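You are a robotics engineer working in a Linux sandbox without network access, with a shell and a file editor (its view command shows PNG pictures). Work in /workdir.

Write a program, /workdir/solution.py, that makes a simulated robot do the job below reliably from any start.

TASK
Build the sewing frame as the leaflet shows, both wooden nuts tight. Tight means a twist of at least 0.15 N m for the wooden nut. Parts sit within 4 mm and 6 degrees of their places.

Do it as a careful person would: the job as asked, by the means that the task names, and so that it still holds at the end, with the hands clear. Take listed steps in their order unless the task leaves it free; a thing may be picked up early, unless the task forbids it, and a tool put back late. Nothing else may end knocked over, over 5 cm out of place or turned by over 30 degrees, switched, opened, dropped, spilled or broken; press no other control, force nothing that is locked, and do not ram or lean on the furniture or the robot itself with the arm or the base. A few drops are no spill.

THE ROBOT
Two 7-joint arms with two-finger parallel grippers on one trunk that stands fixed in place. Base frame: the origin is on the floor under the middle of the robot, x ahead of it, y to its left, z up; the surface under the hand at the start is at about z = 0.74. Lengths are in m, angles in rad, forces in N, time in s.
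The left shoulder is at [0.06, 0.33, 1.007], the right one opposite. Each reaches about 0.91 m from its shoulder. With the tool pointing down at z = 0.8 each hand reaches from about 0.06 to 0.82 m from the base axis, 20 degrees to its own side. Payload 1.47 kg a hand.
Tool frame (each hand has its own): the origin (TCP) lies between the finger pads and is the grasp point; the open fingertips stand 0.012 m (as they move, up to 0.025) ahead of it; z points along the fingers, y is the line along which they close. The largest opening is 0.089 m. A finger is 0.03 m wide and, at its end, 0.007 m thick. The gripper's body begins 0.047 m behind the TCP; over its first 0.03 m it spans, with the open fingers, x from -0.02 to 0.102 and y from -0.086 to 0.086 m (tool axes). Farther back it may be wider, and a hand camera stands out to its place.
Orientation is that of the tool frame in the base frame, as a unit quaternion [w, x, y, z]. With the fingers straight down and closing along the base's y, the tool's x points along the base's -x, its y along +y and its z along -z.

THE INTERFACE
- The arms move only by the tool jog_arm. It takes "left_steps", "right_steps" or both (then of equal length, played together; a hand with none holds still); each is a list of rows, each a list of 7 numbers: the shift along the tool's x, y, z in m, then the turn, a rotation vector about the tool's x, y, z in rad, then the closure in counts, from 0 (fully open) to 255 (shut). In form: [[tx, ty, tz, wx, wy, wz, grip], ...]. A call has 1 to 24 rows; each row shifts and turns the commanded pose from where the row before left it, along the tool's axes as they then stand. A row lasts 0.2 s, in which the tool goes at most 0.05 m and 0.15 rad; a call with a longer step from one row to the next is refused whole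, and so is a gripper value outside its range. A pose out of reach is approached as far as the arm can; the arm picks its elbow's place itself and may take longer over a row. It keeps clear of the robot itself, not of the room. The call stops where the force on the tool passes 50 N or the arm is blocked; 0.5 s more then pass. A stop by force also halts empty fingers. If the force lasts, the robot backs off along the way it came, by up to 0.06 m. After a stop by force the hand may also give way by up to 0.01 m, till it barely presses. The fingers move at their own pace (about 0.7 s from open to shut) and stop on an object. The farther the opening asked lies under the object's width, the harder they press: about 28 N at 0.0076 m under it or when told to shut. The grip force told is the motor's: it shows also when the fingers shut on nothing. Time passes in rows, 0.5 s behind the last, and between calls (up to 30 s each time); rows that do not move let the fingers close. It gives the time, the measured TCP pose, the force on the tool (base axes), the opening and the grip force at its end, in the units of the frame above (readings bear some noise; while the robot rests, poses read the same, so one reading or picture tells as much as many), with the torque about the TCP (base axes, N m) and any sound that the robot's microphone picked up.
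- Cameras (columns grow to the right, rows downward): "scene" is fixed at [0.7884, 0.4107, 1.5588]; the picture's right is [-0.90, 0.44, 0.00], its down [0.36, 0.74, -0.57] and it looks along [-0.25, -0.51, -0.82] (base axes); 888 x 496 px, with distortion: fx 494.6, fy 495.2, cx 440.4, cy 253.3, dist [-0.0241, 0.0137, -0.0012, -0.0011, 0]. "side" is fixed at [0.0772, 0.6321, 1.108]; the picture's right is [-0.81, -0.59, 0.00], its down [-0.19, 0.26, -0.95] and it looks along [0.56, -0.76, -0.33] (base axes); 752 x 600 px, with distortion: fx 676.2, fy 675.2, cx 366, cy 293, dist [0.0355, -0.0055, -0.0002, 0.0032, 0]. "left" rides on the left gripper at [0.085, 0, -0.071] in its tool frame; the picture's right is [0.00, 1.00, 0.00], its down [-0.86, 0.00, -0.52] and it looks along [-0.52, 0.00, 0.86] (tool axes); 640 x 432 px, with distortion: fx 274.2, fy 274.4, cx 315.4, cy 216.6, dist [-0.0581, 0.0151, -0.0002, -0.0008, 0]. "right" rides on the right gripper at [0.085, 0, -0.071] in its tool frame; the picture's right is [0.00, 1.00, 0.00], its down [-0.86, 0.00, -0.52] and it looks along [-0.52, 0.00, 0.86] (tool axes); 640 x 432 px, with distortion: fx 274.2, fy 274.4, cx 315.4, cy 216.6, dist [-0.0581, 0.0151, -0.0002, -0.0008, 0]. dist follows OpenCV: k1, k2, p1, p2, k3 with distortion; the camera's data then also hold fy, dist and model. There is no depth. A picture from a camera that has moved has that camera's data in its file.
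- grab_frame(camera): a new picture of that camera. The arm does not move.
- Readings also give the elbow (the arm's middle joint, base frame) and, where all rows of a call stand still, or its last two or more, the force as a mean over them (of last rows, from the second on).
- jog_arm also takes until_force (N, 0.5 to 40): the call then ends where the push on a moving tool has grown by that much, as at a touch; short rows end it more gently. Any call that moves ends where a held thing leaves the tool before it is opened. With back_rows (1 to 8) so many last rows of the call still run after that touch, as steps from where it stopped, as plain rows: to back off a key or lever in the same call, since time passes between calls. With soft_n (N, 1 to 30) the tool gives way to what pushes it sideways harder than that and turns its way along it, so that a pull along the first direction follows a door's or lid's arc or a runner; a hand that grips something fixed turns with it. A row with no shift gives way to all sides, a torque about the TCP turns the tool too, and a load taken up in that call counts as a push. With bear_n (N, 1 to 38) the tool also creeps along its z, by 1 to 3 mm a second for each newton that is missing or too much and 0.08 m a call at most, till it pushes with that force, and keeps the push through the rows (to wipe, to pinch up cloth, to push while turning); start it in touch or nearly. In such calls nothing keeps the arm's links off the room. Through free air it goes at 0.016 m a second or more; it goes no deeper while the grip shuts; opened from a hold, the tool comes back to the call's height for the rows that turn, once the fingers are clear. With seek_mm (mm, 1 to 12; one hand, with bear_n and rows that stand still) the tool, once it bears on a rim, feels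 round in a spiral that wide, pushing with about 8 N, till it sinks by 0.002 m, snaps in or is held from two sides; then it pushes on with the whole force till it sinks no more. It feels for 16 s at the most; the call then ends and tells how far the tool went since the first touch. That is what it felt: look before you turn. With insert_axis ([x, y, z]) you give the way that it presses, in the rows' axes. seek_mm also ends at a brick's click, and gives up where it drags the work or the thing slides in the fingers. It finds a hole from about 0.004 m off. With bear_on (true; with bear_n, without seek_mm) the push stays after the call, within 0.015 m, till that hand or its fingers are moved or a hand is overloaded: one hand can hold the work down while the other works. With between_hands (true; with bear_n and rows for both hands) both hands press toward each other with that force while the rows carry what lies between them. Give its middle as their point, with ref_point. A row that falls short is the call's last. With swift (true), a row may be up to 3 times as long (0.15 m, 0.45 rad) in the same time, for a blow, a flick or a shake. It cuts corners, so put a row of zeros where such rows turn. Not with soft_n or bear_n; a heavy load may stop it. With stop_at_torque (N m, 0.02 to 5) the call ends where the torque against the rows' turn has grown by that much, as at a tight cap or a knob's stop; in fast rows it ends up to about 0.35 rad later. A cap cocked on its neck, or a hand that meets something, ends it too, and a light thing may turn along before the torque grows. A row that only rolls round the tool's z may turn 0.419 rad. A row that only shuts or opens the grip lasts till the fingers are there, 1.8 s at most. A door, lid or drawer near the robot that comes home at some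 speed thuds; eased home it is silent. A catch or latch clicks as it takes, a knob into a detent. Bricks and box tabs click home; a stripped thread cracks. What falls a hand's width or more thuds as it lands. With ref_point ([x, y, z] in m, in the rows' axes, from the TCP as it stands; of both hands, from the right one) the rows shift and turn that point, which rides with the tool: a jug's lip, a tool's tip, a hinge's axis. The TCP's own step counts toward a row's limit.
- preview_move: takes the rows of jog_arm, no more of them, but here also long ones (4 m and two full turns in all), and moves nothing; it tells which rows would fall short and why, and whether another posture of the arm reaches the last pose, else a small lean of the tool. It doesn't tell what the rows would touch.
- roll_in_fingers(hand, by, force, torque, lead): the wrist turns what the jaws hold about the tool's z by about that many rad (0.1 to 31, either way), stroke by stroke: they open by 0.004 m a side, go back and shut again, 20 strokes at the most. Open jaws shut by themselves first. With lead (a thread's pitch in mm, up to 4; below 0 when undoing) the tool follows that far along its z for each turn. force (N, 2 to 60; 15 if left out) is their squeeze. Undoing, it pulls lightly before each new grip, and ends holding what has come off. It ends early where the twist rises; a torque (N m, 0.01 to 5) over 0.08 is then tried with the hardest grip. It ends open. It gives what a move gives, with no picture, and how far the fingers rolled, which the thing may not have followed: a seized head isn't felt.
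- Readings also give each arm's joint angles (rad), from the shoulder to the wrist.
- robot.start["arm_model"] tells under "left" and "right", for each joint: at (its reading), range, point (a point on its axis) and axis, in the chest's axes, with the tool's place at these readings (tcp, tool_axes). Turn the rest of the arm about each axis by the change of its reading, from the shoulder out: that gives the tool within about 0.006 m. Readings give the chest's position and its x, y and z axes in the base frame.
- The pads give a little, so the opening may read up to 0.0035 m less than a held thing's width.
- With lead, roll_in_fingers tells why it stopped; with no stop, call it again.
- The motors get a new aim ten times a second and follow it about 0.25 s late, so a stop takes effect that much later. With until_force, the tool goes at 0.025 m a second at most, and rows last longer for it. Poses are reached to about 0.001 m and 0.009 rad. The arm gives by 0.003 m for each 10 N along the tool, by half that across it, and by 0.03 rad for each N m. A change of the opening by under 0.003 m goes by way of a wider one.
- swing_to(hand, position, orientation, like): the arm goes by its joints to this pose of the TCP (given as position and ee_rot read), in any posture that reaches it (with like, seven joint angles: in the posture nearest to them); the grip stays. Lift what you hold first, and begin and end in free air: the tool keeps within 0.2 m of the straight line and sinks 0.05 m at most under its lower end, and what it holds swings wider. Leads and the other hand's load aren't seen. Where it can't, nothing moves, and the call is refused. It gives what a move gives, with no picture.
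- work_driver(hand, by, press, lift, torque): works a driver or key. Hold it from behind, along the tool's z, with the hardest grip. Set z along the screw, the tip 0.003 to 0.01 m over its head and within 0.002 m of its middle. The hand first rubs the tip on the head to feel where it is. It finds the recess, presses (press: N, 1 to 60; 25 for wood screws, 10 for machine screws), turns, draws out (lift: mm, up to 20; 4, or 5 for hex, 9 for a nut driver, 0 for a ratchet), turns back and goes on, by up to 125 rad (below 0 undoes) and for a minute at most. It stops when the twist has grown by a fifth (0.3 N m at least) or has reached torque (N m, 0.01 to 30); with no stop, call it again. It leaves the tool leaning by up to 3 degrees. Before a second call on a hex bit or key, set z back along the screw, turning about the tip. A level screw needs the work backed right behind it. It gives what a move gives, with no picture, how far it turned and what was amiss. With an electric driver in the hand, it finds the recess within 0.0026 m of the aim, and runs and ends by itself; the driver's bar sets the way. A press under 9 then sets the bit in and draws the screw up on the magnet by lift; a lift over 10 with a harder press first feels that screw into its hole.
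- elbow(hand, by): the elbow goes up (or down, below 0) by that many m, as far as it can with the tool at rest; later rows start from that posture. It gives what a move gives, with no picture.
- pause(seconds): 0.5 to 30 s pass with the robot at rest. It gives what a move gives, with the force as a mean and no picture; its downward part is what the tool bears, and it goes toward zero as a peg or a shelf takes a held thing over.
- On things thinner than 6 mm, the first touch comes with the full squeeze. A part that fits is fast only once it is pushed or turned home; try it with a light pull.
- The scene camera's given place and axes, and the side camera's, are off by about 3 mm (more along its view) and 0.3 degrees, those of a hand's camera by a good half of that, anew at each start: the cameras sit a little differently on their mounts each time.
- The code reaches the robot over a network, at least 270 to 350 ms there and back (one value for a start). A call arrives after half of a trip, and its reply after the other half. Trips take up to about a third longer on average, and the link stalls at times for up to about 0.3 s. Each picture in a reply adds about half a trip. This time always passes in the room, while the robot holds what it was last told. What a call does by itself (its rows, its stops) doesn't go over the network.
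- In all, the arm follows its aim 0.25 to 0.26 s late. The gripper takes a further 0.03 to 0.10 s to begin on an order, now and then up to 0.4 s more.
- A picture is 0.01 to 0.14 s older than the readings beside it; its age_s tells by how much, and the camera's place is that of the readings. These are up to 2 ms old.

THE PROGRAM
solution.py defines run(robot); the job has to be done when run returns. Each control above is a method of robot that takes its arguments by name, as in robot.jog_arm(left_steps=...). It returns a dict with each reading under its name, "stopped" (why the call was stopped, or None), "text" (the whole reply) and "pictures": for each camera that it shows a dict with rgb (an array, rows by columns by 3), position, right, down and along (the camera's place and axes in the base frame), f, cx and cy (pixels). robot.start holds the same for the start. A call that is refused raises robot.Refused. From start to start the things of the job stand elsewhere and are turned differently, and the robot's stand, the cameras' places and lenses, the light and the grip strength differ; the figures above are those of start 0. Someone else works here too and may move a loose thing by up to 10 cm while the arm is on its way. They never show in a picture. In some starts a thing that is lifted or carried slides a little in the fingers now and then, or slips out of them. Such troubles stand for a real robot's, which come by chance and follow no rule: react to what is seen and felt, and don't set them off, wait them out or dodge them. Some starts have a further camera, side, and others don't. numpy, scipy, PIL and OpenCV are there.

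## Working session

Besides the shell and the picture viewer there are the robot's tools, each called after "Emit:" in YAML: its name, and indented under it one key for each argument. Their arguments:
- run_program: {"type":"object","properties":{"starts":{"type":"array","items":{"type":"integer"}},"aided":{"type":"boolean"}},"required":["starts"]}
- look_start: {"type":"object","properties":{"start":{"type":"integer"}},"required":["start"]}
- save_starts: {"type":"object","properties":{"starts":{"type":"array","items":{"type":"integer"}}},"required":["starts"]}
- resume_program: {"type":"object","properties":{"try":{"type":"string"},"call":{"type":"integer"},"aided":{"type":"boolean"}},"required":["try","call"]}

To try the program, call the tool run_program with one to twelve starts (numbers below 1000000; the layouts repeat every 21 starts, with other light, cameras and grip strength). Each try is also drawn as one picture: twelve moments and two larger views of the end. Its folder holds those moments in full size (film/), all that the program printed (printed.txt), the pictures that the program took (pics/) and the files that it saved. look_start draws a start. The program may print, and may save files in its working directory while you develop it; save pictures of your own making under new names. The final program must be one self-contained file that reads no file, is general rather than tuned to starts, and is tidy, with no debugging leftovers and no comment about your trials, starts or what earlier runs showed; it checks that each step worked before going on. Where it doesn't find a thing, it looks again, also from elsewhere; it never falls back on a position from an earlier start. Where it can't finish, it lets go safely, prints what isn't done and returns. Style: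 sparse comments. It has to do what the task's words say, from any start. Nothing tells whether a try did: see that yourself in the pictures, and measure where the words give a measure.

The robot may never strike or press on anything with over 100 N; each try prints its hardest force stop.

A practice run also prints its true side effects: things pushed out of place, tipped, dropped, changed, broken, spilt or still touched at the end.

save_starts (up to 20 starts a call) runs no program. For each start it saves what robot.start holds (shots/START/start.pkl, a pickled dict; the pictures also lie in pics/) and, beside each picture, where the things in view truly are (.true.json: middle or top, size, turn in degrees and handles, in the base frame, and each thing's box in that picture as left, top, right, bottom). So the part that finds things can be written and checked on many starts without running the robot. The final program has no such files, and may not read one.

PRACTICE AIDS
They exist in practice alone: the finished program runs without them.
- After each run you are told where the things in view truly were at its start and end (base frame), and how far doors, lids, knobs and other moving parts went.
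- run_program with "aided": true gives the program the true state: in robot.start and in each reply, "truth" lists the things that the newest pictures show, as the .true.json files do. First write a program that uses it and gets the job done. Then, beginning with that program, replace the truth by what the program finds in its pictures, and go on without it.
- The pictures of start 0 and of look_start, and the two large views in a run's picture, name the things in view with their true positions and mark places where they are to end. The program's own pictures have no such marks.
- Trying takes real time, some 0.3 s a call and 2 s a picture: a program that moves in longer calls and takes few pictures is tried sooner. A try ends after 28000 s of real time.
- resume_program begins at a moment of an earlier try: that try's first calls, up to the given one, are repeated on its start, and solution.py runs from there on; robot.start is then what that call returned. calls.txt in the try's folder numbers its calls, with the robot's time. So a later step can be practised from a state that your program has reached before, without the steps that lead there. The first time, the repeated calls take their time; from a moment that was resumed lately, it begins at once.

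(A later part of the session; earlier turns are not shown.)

```bash
cd /workdir; cat src/g_job.py
```

```text
# ---------------------------------------------------------------- the bench: moving about and looking

INVENTORY = {"peg block": 1, "upright block": 1, "crossbar": 1, "upright": 2, "strip": 1, "book": 1, "nut": 2,
             "key": 3, "peg": 3}
CONFIRMED = 0.4
TALLEST = 0.93


class Bench:
    """Both hands and what is known about the things on the table."""
    SWEEPS = [((), 0, 0), (((-0.1, 0.06), (-0.1, 0.24), (0.1, 0.24), (0.12, 0.04)), 0.31, 1.3),
              (((0.0, 0.0), (0.0, 0.15), (-0.18, 0.12), (0.18, 0.14)), 0.38, 0.9)]

    def __init__(self, robot):
        self.hands = [Hand(robot, name) for name in HANDS]
        self.parts, self.ghosts = [], []
        self.setbacks = 0
        self.surveyed, self.clearings = False, 6
        self.keep_above = 0.995
        self.side_wall = -0.475
        self.ground = None

    def all(self, kind):
        return [part for part in self.parts if part.kind == kind]

    def one(self, kind):
        return self.all(kind)[0]

    def loose(self, kind):
        return [part for part in self.all(kind) if not part.seat]

    def lacking(self, kind):
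        return INVENTORY[kind] - len(self.all(kind))

    def unfitted(self, kind):
        return self.lacking(kind) + len(self.loose(kind))

    def next_kind(self):
        return next((kind for kind in RECIPES if self.unfitted(kind)), None)

    def seats(self, kind):
        """The empty seats for a kind of part, by number; on a crossbar that isn't fitted yet, where they will be."""
        recipe, taken = RECIPES[kind], [part.seat for part in self.all(kind)]
        fitted = [base.T for base in self.all(recipe.base) if base.seat or base.kind == "bed"]
        base = fitted[0] if fitted else self.seats(recipe.base)[1]
        return {k: base @ pose(np.array(at) * MM) for k, at in enumerate(recipe.seats, 1) if k not in taken}

    def other(self, hand):
        return self.hands[1 - self.hands.index(hand)]

    def covers(self):
        return self.parts + [hand.fingers() for hand in self.hands if hand.load]

    def blocks(self, hand, *skip, alone=False):
        room = [block_between((0.2, -1, 0.5), (1.5, 1, self.keep_above)),
                block_between((-0.5, -1, 0), (1.5, self.side_wall, 1.06)),
                block_between(hand.arm.shoulder - [0.065, 0.065, 0.5], hand.arm.shoulder + [0.065, 0.065, -0.11])]
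        other = self.other(hand)
        room += other.blocks() if other.load and not alone else other.blocks_at_home
        return room + [block_of(p) for p in self.parts if p not in skip]

    def travel(self, hand, goal):
        if not self.other(hand).load:
            self.park(self.other(hand))
        if not self.drive(hand, goal, self.blocks(hand, hand.load)):
            raise Trouble("no free path")

    def drive(self, hand, goal, blocks):
        """Moves a hand around the blocks to a pose. False if no path is found."""
        path = hand.arm.path(hand.aim, goal, hand.balls(), blocks)
        if path is None:
            return False
        if hand.parked:
            hand.outing = self.other(hand).outing + 1
        self.straighten(hand)
        wander = np.cumsum(np.abs(np.diff(hand.arm.joints(path)[0][:, [0, 6]], axis=0)) @ [1, 0.45])
        for piece in np.split(path, 1 + np.flatnonzero(np.diff(wander // 0.5))):
            if not hand.follow(piece):
                raise Trouble("a move was cut short")
            self.straighten(hand)
        return True

    @staticmethod
    def straighten(hand, drift=0.2):
        """The elbow wanders as the tool moves; a swing on the spot brings it back."""
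        try:
            if hand.load and abs(hand.joints[2]) > 0.45:
                hand.send("elbow", hand=hand.name, by=0.2)
            elif not hand.load and abs(hand.joints[2]) > drift:
                hand.swing(hand.aim)
        except Trouble:
            pass

    def park(self, hand):
        """Sends a hand home. The other one goes first if it came later, or if there is no way past it."""
        other = self.other(hand)
        for mover in [other] * (other.outing > hand.outing) + [hand, other, hand, hand]:
            if not (hand.parked or mover.parked or mover.load):
                self.drive(mover, mover.home, self.blocks(mover) + self.other(mover).blocks())
        if not hand.parked:
            raise Trouble("no free path home")

    def look(self, hands, point, distance, slope, unlike=(), skip=None):
        """A picture of a point from about that distance and slope, from another side than the given views."""
        choices = []
        for hand in hands:
            poses = []
            for turn, lean, far in itertools.product(np.arange(-2, 2.1, 0.4), np.arange(-0.6, 1.1, 0.15), (1, 1.3)):
                T = pose(axes=tool_axes(hand.arm.bearing(point) + turn, lean))
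                camera = T @ hand.camera
                poses.append(shifted(T, point - carry(camera, unit(np.array([0, -0.2, 1])) * distance * far)))
            poses = np.array(poses)
            strain, room = hand.arm.judge(poses, hand.balls(), self.blocks(hand, hand.load))
            eyes = (poses @ hand.camera)[:, :3, 3]
            sight = unit(eyes - point)
            cost = strain + 100 * (room.min(1) < 0.015) + 3 * np.exp(-np.maximum(room.min(1), 0) / 0.02)
            cost += ((np.arcsin(sight[:, 2]) - slope) / 0.25) ** 2 + 3 * np.linalg.norm(eyes - point, axis=1) / distance
            cost += np.linalg.norm(poses[:, :3, 3] - hand.T[:3, 3], axis=1) + 0.5 * self.setbacks * CHANCE.random(len(cost))
            for view in unlike:
                cost += 4 * np.exp(-((sight - unit(view.eye - point)) ** 2).sum(1) / 0.4)
                cost += 1.0 * np.exp(-((poses[:, :3, 1] - view.T[:3, 0]) ** 2).sum(1) / 0.5)
            for cover in self.covers():
                if cover is not skip:
                    cost += 6 * cover.hides(point, eyes, 0.008) * (cover.distance(point) > 0.008)
            choices += [(c, hand, T) for c, T in zip(cost, poses) if c < 100]
        for _, hand, T in sorted(choices, key=lambda choice: choice[0])[:3]:
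            try:
                self.travel(hand, T)
            except Trouble:
                continue
            return hand.picture()
        return None

    def sweep(self, spots, distance, slope):
        """Pictures of spots around the bed, each by the hand on its side."""
        views, middle = [], self.one("bed").middle
        for hand in self.hands:
            for dx, dy in spots:
                point = np.r_[middle[:2] + [dx, hand.side * dy], TABLE]
                views += filter(None, [self.look([hand], point, distance, slope, views[-1:])])
        return views

    def overview(self):
        views = self.sweep(((-0.13, 0.15), (0.0, 0.03), (0.14, 0.16)), 0.39, 1.35)
        if len(views) < 2:
            raise Trouble("the hands can't get to look over the table")
        return views

    def find_bed(self, views):
        everywhere = np.array([[0.2, -0.35], [0.95, 0.3]])
        enough = CONFIRMED if any(part.seat for part in self.parts) else SURE
        for spot in ((0.55, 0.05), (0.4, -0.1), (0.7, -0.1), None):
            for hand in self.hands:
                found = find("bed", 1, [v for v in views if v.mount is hand.mount], [], everywhere, [(False, TABLE)])
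                if found and found[0].merit > enough:
                    return found[0]
            if spot:
                views += filter(None, [self.look([hand], np.r_[spot, TABLE], 0.42, 1.3) for hand in self.hands])
        raise Trouble("the bed wasn't found")

    def survey(self):
        views = [hand.first_view for hand in self.hands]
        for hand in self.hands:
            hand.swing(shifted(hand.home, Z * 0.015))
        self.parts = [self.find_bed(views)]
        bed = self.one("bed")
        views += self.overview()
        calibrate([bed], views, self.parts)
        self.parts.append(find_leaflet(views, self.parts, bed))
        for kind in INVENTORY:
            self.gather(kind, views)
            if kind == "crossbar":
                calibrate([p for p in self.parts if p.kind != "leaflet" and lean_of(p.T) < 0.1], views, self.parts)
        self.ground = np.array([p.middle[:2] for p in self.parts if p.kind != "leaflet"])
        self.side_wall = min(self.side_wall, self.ground[:, 1].min() - 0.125)
        self.surveyed, self.keep_above = True, TABLE

    def inland(self, point):
        """How far a point lies inside the outline of the places where things stood, which is surely table."""
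        return cv2.pointPolygonTest(cv2.convexHull(np.float32(self.ground / MM)), (point[:2] / MM).tolist(), True) * MM

    def area(self):
        return self.one("bed").middle[:2] + np.array([[-0.28, -0.39], [0.28, 0.42]])

    def gather(self, kind, views):
        rests = [(False, TABLE + 0.018)] * (kind == "key") + [(False, TABLE)]
        rests += [(True, TABLE + h) for h in (0.003, 0.03, 0.016)] * (kind in LYING)
        rests += [(False, TABLE + 0.03)] * (kind in RECIPES)
        if self.surveyed and kind == self.next_kind():
            self.gather_in_seats(kind, views)
        if self.lacking(kind):
            ghosts = [ghost for ghost in self.ghosts if ghost.kind == kind]
            self.parts += [part for part in find(kind, self.lacking(kind), views, self.parts, self.area(), rests)
                           if part.merit > SURE or not overlaps(part, ghosts)]

    def gather_in_seats(self, kind, views):
        """Finds parts that are in an empty seat, or part of the way in."""
        half = RECIPES[kind].depth / 2 * MM
        for seat in self.seats(kind).values():
            part = Part(kind, shifted(seat, Z * half))
            if self.lacking(kind):
                fit(part, views, self.parts, askew(part, half + 2 * MM))
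                part.merit, shown = likeness(part, views, self.parts)
                afresh = shown > 0.7 and not overlaps(part, self.all(kind))
                if afresh and part.merit > SURE and part.T[2, 3] > seat[2, 3] - 2.5 * MM:
                    self.parts.append(part)

    def forget(self, part):
        self.parts.remove(part)
        self.ghosts.append(part)

    def lose(self, part):
        self.forget(part)
        raise Trouble(f"the {part.kind} isn't where it was")

    def resurvey(self, kinds):
        """Checks the loose things, and the seated parts of these kinds, and looks for what is gone."""
        self.keep_above = TALLEST
        views = self.overview()
        bed = self.one("bed")
        if not self.track(bed, views, on_table(0.004, 0.02)):
            self.move(bed, self.find_bed(views).T)
        for part in [p for p in self.parts if p.kind in INVENTORY]:
            merit, shown = likeness(part, views, self.parts)
            if part.seat:
                odd = part.kind in kinds and shown > 1 and merit < (0.2 if part.studied else LIKELY)
                if odd and not self.inspect(part, views):
                    part.seat = None
            elif shown > 0.7:
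                if part.merit < SURE or not self.track(part, views, on_table(0.003, 0.02), widen=(1,)):
                    self.parts.remove(part)
        for kind in INVENTORY:
            self.gather(kind, views)
        self.keep_above = TABLE

    def search(self, kind):
        """Looks closely at the doubtful parts of a kind, and from further sides for those that are lacking."""
        views, self.ghosts = [], [ghost for ghost in self.ghosts if not self.lacking(kind) or CHANCE.random() < 0.7]
        for spots, distance, slope in self.SWEEPS:
            self.keep_above = TALLEST
            views += self.sweep(spots, distance, slope) if self.lacking(kind) else []
            self.keep_above = TABLE + 0.05
            for suspect in itertools.islice(self.suspects(kind, views), 4):
                if self.study(suspect) < CONFIRMED:
                    self.forget(suspect)
        self.keep_above = TABLE

    def suspects(self, kind, views):
        """Takes up one likely part after the other; last of all, mere patches of its colour."""
        patches = self.patches(kind, views)
        while True:
            if views:
                self.gather(kind, views)
            if views and self.lacking(kind) and all(part.merit > SURE or part.studied for part in self.loose(kind)):
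                self.parts += itertools.islice(patches, 1)
            doubtful = [part for part in self.loose(kind) if part.merit < SURE and not part.studied]
            if not doubtful:
                return
            yield doubtful[0]

    def patches(self, kind, views):
        """Places where several views show a part's colour, and no known thing behind accounts for that."""
        spots = [colour_spots(kind, resting(kind, kind in LYING, TABLE + h), views, self.parts, self.area(), 12)
                 for h in (0, 0.03)]
        perches = [shifted(seat, Z * RECIPES[kind].depth * MM) for seat in self.seats(kind).values()]
        for T in itertools.chain(perches, *zip(*spots)):
            part, behind = Part(kind, T), alike(kind, self.parts) + self.all("leaflet")
            points = core_points(part)
            votes = [v.match(kind, points) * v.sees(points, self.parts) * ~v.against(points, behind) for v in views]
            if np.mean(votes, axis=1).sum() > 0.7 and not overlaps(part, self.all(kind) + self.ghosts):
                yield part

    def move(self, part, T):
        """Sets a part's pose; what is built on the bed goes along with it."""
        for rider in self.parts:
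            if part.kind == "bed" and rider.seat:
                rider.T = T @ inverse(part.T) @ rider.T
        part.T = T

    def track(self, part, views, freedom, pivot=None, widen=(1, 3, 6)):
        """Refits a part, ever more widely, till the pictures confirm it. False, and no change, if they don't."""
        for scale in widen:
            trial, covers = Part(part.kind, part.T), [c for c in self.covers() if c is not part]
            support = fit(trial, views, covers, freedom * scale, pivot)
            if support > 0.17 + 0.09 * scale and likeness(trial, views, covers)[0] > LIKELY:
                self.move(part, trial.T)
                return True
        return False

    def judged(self, part, views, freedom, pivot=None, shift=0):
        """A refitted copy of a part; its merit is low if the edges disagree in any direction."""
        trial, covers = Part(part.kind, shifted(part.T, shift)), [c for c in self.covers() if c is not part]
        support = fit(trial, views, covers, freedom, pivot)
        trial.merit = likeness(trial, views, covers)[0] * min(1, support / (0.3 if part.kind == "upright" else 0.55))
        return trial

    def refit(self, part, views, freedoms, pivot=None):
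        """Fits a part with each of the freedoms, then any way up; a later fit has to be clearly better."""
        best = Part(part.kind, part.T)
        best.merit = 0.15
        for freedom in freedoms:
            trial = self.judged(part, views, freedom, pivot)
            best = trial if trial.merit > best.merit + 0.06 else best
        if best.merit < SURE and len(views) > 1:
            start, part.T = part.T, tumble(part, views, [c for c in self.covers() if c is not part], pivot)
            trial, part.T = self.judged(part, views, on_table(MM)), start
            best = trial if trial.merit > max(best.merit + 0.12, 0.45) else best
        part.T = best.T
        return best.merit

    def comb(self, part, views):
        """A long part also fits its edges when shifted along itself. True if it was put right by such a shift."""
        here = self.judged(part, views, on_table(2 * MM, 0.01))
        along, across = part.T[:3, 0], unit(np.cross(part.T[:3, 0], Z))
        freedom = moves([(along, 0.009), (across, 2 * MM)], [(Z, 0.015)])
        trials = [self.judged(part, views, freedom, None, along * shift) for shift in np.arange(-0.12, 0.121, 0.015)]
        best = max(trials, key=lambda trial: trial.merit)
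        better = best.merit > max(1.25 * here.merit, 0.4) and np.linalg.norm(best.middle - part.middle) > 5 * MM
        if better:
            part.T = best.T
        return better

    def inspect(self, part, views):
        """Whether a part sits at its believed pose, at the right height."""
        sideways = on_table(2.5 * MM) if len(views) > 2 else moves([(views[0].T[:3, 0], 2 * MM)])
        seated, raised = (self.judged(part, views, np.vstack([moves([(Z, 1.5 * MM + lift / 4)]), sideways]), None, Z * lift)
                          for lift in (0, 0.006))
        if raised.merit > seated.merit + 0.08:
            return raised.merit > 0.45 and abs(raised.T[2, 3] - part.T[2, 3]) < 2.5 * MM
        return seated.merit > CONFIRMED

    def turn_tenon(self, upright, views):
        """Finds how an upright is turned about its own axis."""
        covers, trials = [c for c in self.covers() if c is not upright], []
        for turn in AROUND[:6]:
            trial = Part("tenon", upright.T @ level(0, 0, 0, turn))
            x, y, z = trial.T[:3, :3].T
            fit(trial, views, covers, moves([(x, 2 * MM), (y, 2 * MM)], [(z, 0.14)]))
            tally = np.array([0.0, 10.0])
            for view in views:
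                edges = Edges(view, trial, covers, 3)
                offset, worth = edges.nearest(1.5)
                weight = edges.weight * ((edges.points - trial.T[:3, 3]) @ z < 21.5 * MM)
                tally += weight @ (worth * np.exp(-(offset / 0.8) ** 2)), weight.sum()
            trials.append((tally[0] / tally[1], yaw_of(inverse(upright.T) @ trial.T)))
        merit, turn = max(trials)
        if merit > 0.3:
            upright.T = upright.T @ level(0, 0, 0, wrap(turn, np.pi / 2))

    def study(self, part):
        """Close looks from three sides at a part whose pose is in doubt. Returns how well they bear it out."""
        views = []
        for slope in (1.2, 0.7, 0.7):
            views += filter(None, [self.look(self.hands, part.middle, 0.17 + part.shape.size.max() / 4, slope, views, part)])
        part.studied = True
        if not views:
            return 0.0
        settle(part, views, self.parts, 0.008)
        part.merit = self.refit(part, views, [on_table(MM, 0.01), askew(part, 0.006)])
        if part.kind in LONG and part.merit < 0.75 and self.comb(part, views):
            part.merit = self.refit(part, views, [on_table(MM, 0.01), askew(part, 0.006)])
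        return part.merit

    def check_tenon(self, upright):
        """An upright's turn only shows from the side."""
        view = self.look(self.hands, carry(upright.T, Z * 0.01), 0.2, 0.7, (), upright)
        if view:
            if not self.track(upright, [view], on_table(0.008), widen=(1,)):
                self.lose(upright)
            self.turn_tenon(upright, [view])
```

```bash
cd /workdir; cat src/h_build.py
```

```text
# ---------------------------------------------------------------- the job

class Job(Bench):
    PATIENCE = 8
    TORQUE = 0.28
    THREAD, SPIN = 0.010, 4 * np.pi

    def options(self, part, grips, skip=(), later=()):
        """Each hand with its usable grips and its obstacles, among them parts that will stand there later."""
        grips, extra = list(grips), [block_of(p) for p in later]
        rooms = [(hand, self.blocks(hand, part, *skip, alone=True) + extra) for hand in self.hands]
        return [(hand, usable(hand, part, grips, blocks, self.setbacks), blocks) for hand, blocks in rooms]

    def ease(self, part, skip=(), later=()):
        """What the best grip on a part costs; 50 if there is none."""
        return min(grips[0].cost if grips else 50 for _, grips, _ in self.options(part, first_grips(part), skip, later))

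    def plans(self, part, seats, skip=(), later=()):
        options = self.options(part, fitting_grips(part, RECIPES[part.kind].lean), skip, later)
        return [cheapest(plan_move(hand, part, grips, likes(part.kind, seat), blocks) for hand, grips, blocks in options)
                for seat in seats]

    def choose(self, kind):
        """The next part and seat: the easiest, but of the uprights the harder one, while there is room."""
        loose, seats = self.loose(kind), self.seats(kind)
        for part, number in itertools.product(loose, seats):
            if self.started(part, seats[number]):
                return part, number
        costs = np.array([[plan.cost if plan else 15 for plan in self.plans(part, seats.values())] for part in loose])
        rows, columns = optimize.linear_sum_assignment(costs)
        k = np.argsort(costs[rows, columns])[-1 if kind == "upright" else 0]
        return loose[rows[k]], list(seats)[columns[k]]

    def free_spots(self, part, up):
        """Poses on the bare table, amid the places where things stood, the roomiest first."""
        low, high = self.ground.min(0), self.ground.max(0)
        points = [p for p in np.mgrid[low[0]:high[0]:0.02, low[1]:high[1]:0.02].reshape(2, -1).T if self.inland(p) > 0.01]
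        rest = inverse(level_frame(part, up))
        rest[2, 3] -= carry(rest, part.shape.corners)[:, 2].min()
        yaws = [0] if lean_of(rest) < 0.1 and part.kind in ROUND else AROUND[::3]
        spots = [level(*p, TABLE, yaw_of(self.one("bed").T) + yaw) @ rest for p in points for yaw in yaws]
        balls = np.array([part_balls(part, T) for T in spots])
        room = clearance(balls[..., :3], balls[0, :, 3], [block_of(p) for p in self.parts if p is not part]).min(1)
        chosen = []
        for k in np.argsort(-room)[:(room > 0.008).sum()]:
            if len(chosen) < 10 + 2 * len(yaws) and all(np.linalg.norm(spots[k] - T) > 0.06 for T in chosen):
                chosen.append(spots[k])
        return chosen

    def free(self, part, seat=None, later=()):
        """Moves a part, or what hems it in, so that it can be gripped better. False if nothing can be done."""
        if self.relay(part, seat, later):
            return True
        near = [p for kind in RECIPES for p in self.loose(kind) if p is not part and p.distance(part.middle) < 0.1]
        near.sort(key=lambda p: p.distance(part.middle))
        cost = self.ease(part)
        hindering = [p for p in near if p.distance(part.middle) < 0.025 or self.ease(part, [p]) < cost - 2]
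        return (any(self.relay(p, None, later) for p in hindering) or self.drag(part, hindering)
                or any(self.relay(p, None, later) for p in near if p not in hindering))

    def relay(self, part, seat, later):
        """Sets a part down where it can be taken with a better grip. False if there is no way to."""
        if seat is None:
            seat = min(self.seats(part.kind).values(), key=lambda T: np.linalg.norm(T[:3, 3] - part.middle))
        options, routes = self.options(part, first_grips(part)), []
        for spot in self.free_spots(part, part.T[2, :3]):
            goals = spot[None] if part.lying else likes(part.kind, spot)
            first = cheapest(plan_move(hand, part, grips, goals, blocks) for hand, grips, blocks in options)
            there = Part(part.kind, spot)
            if first and np.linalg.norm(there.middle - part.middle) > 0.06:
                second = self.plans(there, [seat], [part], later)[0] or self.plan_hand_over(there, seat, [part])[1]
                routes += [(first.cost + second.cost, first)] if second else []
        if routes:
            plan = min(routes, key=lambda route: route[0])[1]
            self.take(plan)
            self.set_down(plan.hand, plan.seat)
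        return bool(routes)

    def ways_out(self, part):
        """For each direction, the room that a part can slide to without leaving what it lies on, and that shift."""
        shape, others = part.shape, [p for p in self.parts if p is not part]
        inner = shape.size / 2 - 2 * MM
        points = carry(part.T, np.clip(shape.edges[:, :3], shape.middle - inner, shape.middle + inner))
        foot = np.r_[part.middle[:2], points[:, 2].min() - 0.01]
        if part.kind == "peg":
            points = points[np.linalg.norm(points - crest(part), axis=1) < 0.018]
        under = next((p for p in others if p.distance(foot) < 0), None)
        depth = (lambda point: -under.distance(point)) if under else self.inland
        others = [p for p in others if p is not under]
        for yaw in yaw_of(self.one("bed").T) + AROUND:
            shifts = np.arange(0, 0.16, 0.005)[:, None] * rotation(Z * yaw)[:, 0]
            room = np.array([p.distance(points[::2] + shifts[:, None]).min(1) for p in others])
            clear = (room > np.minimum(room[:, :1] - 0.5 * MM, 0)).all(0)
            borne = np.array([depth(foot + shift) for shift in shifts]) > min(depth(foot), 0.008) - MM
            free = np.logical_and.accumulate(clear & borne)
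            if free[4]:
                k = (np.minimum(room.min(0), 0.06) - 0.1 * np.linalg.norm(shifts, axis=1))[4:free.sum()].argmax() + 4
                yield room[:, k].min(), shifts[k]

    def drags(self, part, target):
        """Ways to slide a part so that the target can be gripped: cost, part, hand, its pose on the part, shift."""
        stances = []
        for hand in self.hands:
            poses, blocks = pressing_poses(hand.arm, part), self.blocks(hand, part, alone=True)
            costs = stance_cost(hand.arm, poses, 0, blocks) + 12 * (1 + poses[:, 2, 2])
            easiest = np.argsort(costs)[:40]
            stances.append((hand, poses[easiest], costs[easiest], blocks))
        for room, shift in sorted(self.ways_out(part), key=lambda way: -way[0])[:10]:
            there = Part(part.kind, shifted(part.T, shift))
            after = self.ease(there, [part]) if part is target else self.ease(target, [part], [there])
            after = min(after, 30) + 8 * np.exp(-room / 0.02) + self.setbacks * CHANCE.random()
            for hand, poses, costs, blocks in stances:
                along = np.max([stance_cost(hand.arm, pose(shift * t) @ poses, 0, blocks) for t in (0.3, 0.65, 1)], 0)
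                total = costs + along
                if total.min() < 100:
                    yield after + total.min() / 2, part, hand, poses[total.argmin()], shift

    def drag(self, target, hindering):
        """Slides a hemmed-in part or a neighbour, with the shut fingertips pressed on it. False if there is no way to."""
        flat = [p for p in [target] + hindering if p.kind in LONG or p.lying and p.kind != "nut"]
        ways = [way for part in flat for way in self.drags(part, target)]
        if ways:
            _, part, hand, T, shift = min(ways, key=lambda way: way[0])
            hand.want_gap(0)
            self.travel(hand, shifted(T, Z * 0.035))
            hand.slide(0.045, shift)
            part.T, self.setbacks = shifted(part.T, shift), self.setbacks + 1
            if self.study(part) < LIKELY:
                self.lose(part)
        return bool(ways)

    def clear_ahead(self):
        """Fetches a small part that would be out of reach behind the standing frame. False if none was moved."""
        frame = [Part(kind, seat) for kind in ("upright", "crossbar") for seat in self.seats(kind).values()]
        gone = self.loose("upright") + self.loose("crossbar")
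        for part in self.loose("nut") + self.loose("peg"):
            if self.clearings > 0 and self.ease(part, gone, frame) > 16:
                self.clearings -= 1
                if self.free(part, None, frame):
                    return True
        return False

    def plan_hand_over(self, part, seat, skip=()):
        """For a part on its side: plans for the hand that lifts it and for the hand that fits it."""
        best = None, None
        if part.lying:
            seated = Part(part.kind, seat)
            finals = list(fitting_grips(seated, RECIPES[part.kind].lean))
            options = self.options(part, lifting_grips(part), skip)
            for (giver, grips, _), (taker, _, blocks) in zip(options, options[::-1]):
                pairs = ((grip, partners(grip, finals)) for grip in grips)
                for grip, second in itertools.islice((pair for pair in pairs if pair[1]), 4):
                    plan = plan_move(taker, seated, second, likes(part.kind, seat), blocks)
                    if plan and plan is cheapest([best[1], plan]):
                        best = Plan(grip.cost, giver, part, grip, None), plan._replace(part=part)
        return best

    def meeting(self, giver, grip):
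        """A pose of the giver's load, low over the table, at which the other hand can come in with that grip."""
        part, taker, tool = giver.load, self.other(giver), inverse(giver.held)
        up, across = -unit(tool[:3, 2] + grip.T[:3, 2]), unit(grip.T[:3, 2] - tool[:3, 2])
        middle = inverse(pose(grip.T[:3, 3], np.c_[np.cross(across, up), across, up]))
        centre = self.one("bed").middle
        places = itertools.product(centre[0] + np.array([-0.14, -0.07, 0]), centre[1] + np.array([-0.05, 0.05, 0.15]),
                                   (0.87, 0.94, 1.01), np.arange(-1.2, 1.3, 0.4) + np.pi * (giver.side < 0), (-0.3, 0, 0.3))
        poses = np.array([level(*place) @ pose(axes=rotation(X * roll)) @ middle for *place, roll in places])
        costs, balls = 12 * poses[:, 2, 3] + CHANCE.random(len(poses)) * self.setbacks, hand_balls(grip.width + SPARE)
        for hand, T, body in ((giver, tool, giver.balls()), (taker, grip.T, balls), (taker, backed(grip.T), balls)):
            strain, room = hand.arm.judge(poses @ T, body, self.blocks(hand, part, alone=True))
            costs += strain + 100 * (room.min(1) < 0.015) + 4 * np.exp(-np.maximum(room.min(1), 0) / 0.02)
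        for k in np.argsort(costs)[:(costs < 100).sum()]:
            links = giver.arm.blocks(giver.arm.joints((poses[k] @ tool)[None])[0][0], poses[k] @ tool, giver.gap)[:-2]
            if taker.arm.judge(np.array([poses[k] @ grip.T, poses[k] @ backed(grip.T)]), balls, links)[1].min() > 0.03:
                return poses[k]
        raise Trouble("the hands can't meet")

    def hand_over(self, giver, plan):
        taker, part, grip = plan.hand, plan.part, plan.grip
        self.travel(giver, self.meeting(giver, grip) @ inverse(giver.held))
        taker.want_gap(grip.width + SPARE)
        self.travel(taker, backed(part.T @ grip.T))
        x, y, z = giver.T[:3, :3].T
        slides = [moves([(z, slide), (x, slide)], [(y, turn)]) for slide, turn in ((0.004, 0.06), (SLIDE, 0.3))]
        views = [giver.picture(), taker.picture()]
        self.refit(part, views, [np.vstack([slide, moves([(y, 1.5 * MM)])]) for slide in slides], carry(giver.T, giver.PADS))
        giver.held = inverse(giver.T) @ part.T
        taker.glide(backed(part.T @ grip.T, 0.035))
        try:
            if not taker.glide(part.T @ grip.T, pace=0.003, until_force=4):
                raise Trouble("the hands didn't meet well")
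            taker.grasp(part, grip)
        finally:
            empty = giver if taker.load else taker
            empty.release()
            empty.glide(backed(empty.aim))

    def reach(self, plan):
        """Puts the open fingers around a part."""
        hand, part, grip = plan.hand, plan.part, plan.grip
        hand.want_gap(grip.width + grip.spare)
        self.travel(hand, shifted(part.T @ grip.T, Z * RISE))
        self.straighten(hand, 0.03)
        spins = part.kind in ("peg", "upright") and not part.lying
        if not self.track(part, [hand.picture()], on_table(0.006, 0 if spins else 0.08), widen=(1, 2)):
            self.lose(part)
        hand.glide(shifted(part.T @ grip.T, Z * 0.035))
        if hand.lower(0.035 + MM * part.lying, 5, 0.003):
            if hand.T[2, 3] > (part.T @ grip.T)[2, 3] + 2.5 * MM:
                raise Trouble(f"something is in the way of the {part.kind}")
            hand.rise(MM)

    def take(self, plan):
        hand, part = plan.hand, plan.part
        self.reach(plan)
        hand.grasp(part, plan.grip)
        if part.kind in LONG and self.setbacks < 3 and self.comb(part, [hand.picture()]):
            hand.release()
            raise Trouble(f"the {part.kind} was moved")
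        hand.rise(RISE)

    def side_view(self, hand, base, own):
        """The other hand's picture of a load, shifted to agree with what is known of the base."""
        other, part = self.other(hand), hand.load
        view = self.look([other], carry(part.T, Z * 0.005), 0.22, 0.5, [own], part) if other.parked else other.picture()
        if view and base:
            twin, covers = Part(base.kind, base.T), [c for c in self.covers() if c is not base]
            if fit(twin, [view], covers, moves([(axis, 2.5 * MM) for axis in view.T[:3, :2].T])) > CONFIRMED:
                view.given = base.T @ inverse(twin.T) @ view.given
        return view

    def sight(self, hand, base, helped):
        """Measures the base, and how the load sits in the fingers. One camera alone can't tell a slide."""
        part, views = hand.load, [hand.picture()]
        if base and not self.track(base, views, on_table(0.004, 0.02), widen=(1, 3)):
            raise Trouble(f"the {base.kind} isn't where it was")
        if helped:
            views += filter(None, [self.side_view(hand, base, views[0])])
        y = hand.T[:3, 1]
        x = unit(np.cross(y, Z))
        freedoms = [moves([(y, 2 * MM)])]
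        if len(views) > 1:
            rest = moves([(y, 1.5 * MM)], [(x, 0.015)])
            freedoms = [np.vstack([moves([(Z, down), (x, along)], [(y, turn)]), rest])
                        for down, along, turn in ((0.003, 0.002, 0.03), (SLIDE, 0.007, 0.06), (0.02, 0.012, 0.2))]
        self.refit(part, views, freedoms, carry(hand.T, hand.PADS))
        if base and part.kind == "upright" and len(views) > 1:
            self.turn_tenon(part, views[1:])
        before, hand.held = hand.held, inverse(hand.T) @ part.T
        if np.linalg.norm(hand.held[:3, 2] - before[:3, 2]) > 0.3:
            raise Trouble(f"the {part.kind} sits askew in the fingers")
        return views

    def set_down(self, hand, spot):
        part = hand.load
        self.travel(hand, shifted(spot @ inverse(hand.held), Z * 0.034))
        self.sight(hand, None, True)
        hand.glide(shifted(spot @ inverse(hand.held), Z * 0.02))
        hand.lower(0.04, 3)
        hand.release()
        part.T = pose(np.r_[part.T[:2, 3], spot[2, 3]], spot[:3, :3])
        hand.rise(RISE)

    def put(self, plan):
        """Carries the load into its seat and returns that seat as last measured."""
        hand, part, recipe = plan.hand, plan.part, RECIPES[plan.part.kind]
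        base, depth = self.one(recipe.base), recipe.depth * MM
        place = inverse(base.T) @ plan.seat
        self.travel(hand, shifted(plan.seat @ inverse(hand.held), Z * (depth + 0.034)))
        for attempt in range(5):
            views = self.sight(hand, base, part.kind == "upright" or attempt > 0)
            seat = min((base.T @ place @ level(0, 0, 0, a) for a in recipe.turns),
                       key=lambda T: abs(yaw_of(inverse(T) @ part.T)))
            if part.kind == "nut":
                stud = Part("stud", seat)
                fit(stud, views, [part, base], moves([(view.T[:3, 0], MM) for view in views]))
                seat = stud.T
            if self.insert(hand, seat, 0.6 * MM * attempt):
                return seat
            self.sight(hand, None, True)
            if carry(part.T, part.shape.solids[-1 if part.kind == "key" else 0][0])[:, 2].max() < seat[2, 3] + depth - 4 * MM:
                return seat
            hand.rise(seat[2, 3] + depth + 0.034 - part.T[2, 3])
        raise Trouble(f"the {part.kind} won't go in")

    def insert(self, hand, seat, spread):
        """Lowers the load, in a few tries around the seat. True if it went all the way down."""
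        part = hand.load
        rim = seat[2, 3] + RECIPES[part.kind].depth * MM
        floor = seat[2, 3] + self.THREAD * (part.kind == "nut")
        hand.glide(shifted(seat @ inverse(hand.held), Z * (rim - seat[2, 3] + 0.022)))
        if hand.lower(0.019, 5, 0.003):
            hand.rise(0.003)
        for k in range(3):
            miss = seat[:3, 3] + k * (spread + 0.3 * MM) * rotation(Z * CHANCE.uniform(0, 7))[:, 0] - part.T[:3, 3]
            if np.linalg.norm(miss[:2]) > 0.8 * MM:
                hand.glide(shifted(hand.aim, 0.8 * miss * [1, 1, 0]))
            touched = hand.lower(part.T[2, 3] - floor + 0.008, 5)
            if part.T[2, 3] > floor + 3 * MM:
                hand.press()
                if floor + 3 * MM < part.T[2, 3] < rim - 2 * MM:
                    touched = hand.lower(part.T[2, 3] - floor + 0.008, 5)
            if part.T[2, 3] < floor + 3 * MM:
                return touched
            if part.T[2, 3] < rim - 4 * MM:
                break
            hand.rise(0.003)
        return False

    def screw(self, plan, number):
        """Runs a nut down its stud, from between the fingers, and tightens it."""
        hand, nut = plan.hand, plan.part
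        stance = level(0, 0, 0, -yaw_of(plan.grip.T)) @ plan.grip.T
        stance[2, 3], hand.load = hand.T[2, 3] - nut.T[2, 3], None
        seat = self.seats("nut")[number][:3, 3]
        foot = seat + (nut.T[:3, 3] - seat) * [0.5, 0.5, 0]
        for _ in range(7):
            height = max(nut.T[2, 3] - foot[2], MM)
            hand.glide(level(*foot + Z * height, yaw_of(hand.aim)) @ stance)
            turn = hand.roll if stance[2, 2] < -0.995 else functools.partial(hand.crank, foot, height)
            if not turn(self.SPIN, self.TORQUE):
                nut.T = pose(foot + Z * (height - self.SPIN / (2 * np.pi) * PITCH))
            elif self.nut_height(nut, number, hand.picture()) < 2.5 * MM:
                return
            else:
                turn(-4, self.TORQUE)
        raise Trouble("a nut won't tighten")

    def nut_height(self, nut, number, view):
        """How far a nut on its stud stands above the crossbar."""
        self.track(self.one("crossbar"), [view], on_table(0.004, 0.02), widen=(1,))
        seat, covers, trials = self.seats("nut")[number], [c for c in self.parts if c is not nut], []
        across = view.T[:3, 0]
        freedom = np.vstack([moves([(Z, 0.007), (across, 0.003)], [(Z, 0.14)]), moves([(np.cross(across, Z), MM)])])
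        for turn in AROUND[:3]:
            trials.append(Part("nut", seat @ level(0, 0, 0.004, turn)))
            fit(trials[-1], [view], covers, freedom)
            trials[-1].merit = likeness(trials[-1], [view], covers)[0]
        best = max(trials, key=lambda trial: trial.merit)
        if best.merit < LIKELY:
            self.lose(nut)
        nut.T = best.T
        return nut.T[2, 3] - seat[2, 3]

    def fit_next(self, kind):
        self.search(kind)
        if not self.loose(kind):
            raise Trouble(f"no loose {kind} was found")
        if kind in ("upright", "crossbar") and self.clear_ahead():
            return
        part, number = self.choose(kind)
        seat = self.seats(kind)[number]
        doubtful = self.setbacks or lean_of(part.T) > 0.03 or self.started(part, seat)
        if doubtful and self.study(part) < LIKELY:
            self.lose(part)
        if kind != "nut" and self.home(part, seat):
            part.seat, self.setbacks = number, 0
            return
        if kind == "upright" and not part.lying:
            self.check_tenon(part)
        lift, plan = self.plan_hand_over(part, seat)
        plan = plan or self.plans(part, [seat])[0]
        if plan is None:
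            if not self.free(part, seat):
                raise Trouble(f"no hand can take the {kind}")
            return
        if kind == "nut" and self.started(part, seat) and part.T[2, 3] < seat[2, 3] + self.THREAD + 3 * MM:
            self.reach(plan)
        else:
            self.take(lift or plan)
            if lift:
                self.hand_over(lift.hand, plan)
            seat = self.put(plan)
        if kind == "nut":
            self.screw(plan, number)
        else:
            plan.hand.release()
            part.T = seat
        plan.hand.rise(RISE)
        if not self.inspect(part, [hand.picture() for hand in self.hands if not hand.parked]):
            raise Trouble(f"the {kind} doesn't look seated")
        part.seat, self.setbacks = number, 0

    @staticmethod
    def home(part, seat):
        away = part.middle - carry(seat, part.shape.middle)
        return np.linalg.norm(away[:2]) < 3.5 * MM and abs(away[2]) < 2.5 * MM and lean_of(part.T) < 0.09

    @staticmethod
    def started(part, seat):
        """Whether a part is in this seat, or part of the way in."""
        away = part.T[:3, 3] - seat[:3, 3]
        return np.linalg.norm(away[:2]) < 0.006 and abs(away[2]) < RECIPES[part.kind].depth * MM + 0.005

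    def drop_spots(self, hand):
        """Free spots for the load as it is held, the easiest first."""
        part = hand.load
        spots = self.free_spots(part, -hand.held[2, :3])
        spots = np.reshape([likes(part.kind, T) if lean_of(T) < 0.1 else [T] for T in spots], (-1, 4, 4))
        if not len(spots):
            return spots
        costs = stance_cost(hand.arm, spots @ inverse(hand.held), hand.gap + SPARE, self.blocks(hand, part))
        return spots[np.argsort(costs)[:(costs < 100).sum()]]

    def let_go(self, hand):
        """Frees a hand after trouble and lifts it clear."""
        part = hand.load
        if part and hand.gap > hand.width - 3 * MM:
            hand.rise(0.04)
            for spot in self.drop_spots(hand)[:4]:
                try:
                    return self.set_down(hand, spot)
                except Trouble:
                    if hand.gap < hand.width - 3 * MM:
                        break
            else:
                hand.lower(0.25, 4, 0.005)
        if part:
            self.parts.remove(part)
        if hand.closure == 255:
            hand.release()
        if hand.T[2, 3] < 0.98:
            hand.rise(RISE)

    def recover(self):
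        for hand in sorted(self.hands, key=lambda hand: hand.load is not None):
            try:
                self.let_go(hand)
                self.park(hand)
            except MISHAPS:
                hand.load = None

    def build(self):
        stale = False
        for _ in range(70):
            try:
                if not self.surveyed:
                    self.survey()
                elif not self.next_kind():
                    self.resurvey(("strip", "key", "nut", "peg"))
                elif stale:
                    self.resurvey([self.next_kind()])
                stale = False
                if not self.next_kind():
                    return
                self.fit_next(self.next_kind())
            except MISHAPS as trouble:
                print(f"Trouble: {trouble}.")
                self.setbacks, stale = self.setbacks + 1, True
                self.recover()
                if self.setbacks > self.PATIENCE:
                    return

    def finish(self):
        for hand in self.hands:
            try:
                self.park(hand)
            except Trouble:
                print(f"The {hand.name} hand stays where it is.")
        left = [f"{self.unfitted(kind)} x {kind}" for kind in RECIPES if self.unfitted(kind)]
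        print("Not fitted: " + ", ".join(left) if left else "The sewing frame is built.")


def run(robot):
    job = Job(robot)
    job.build()
    job.finish()
```

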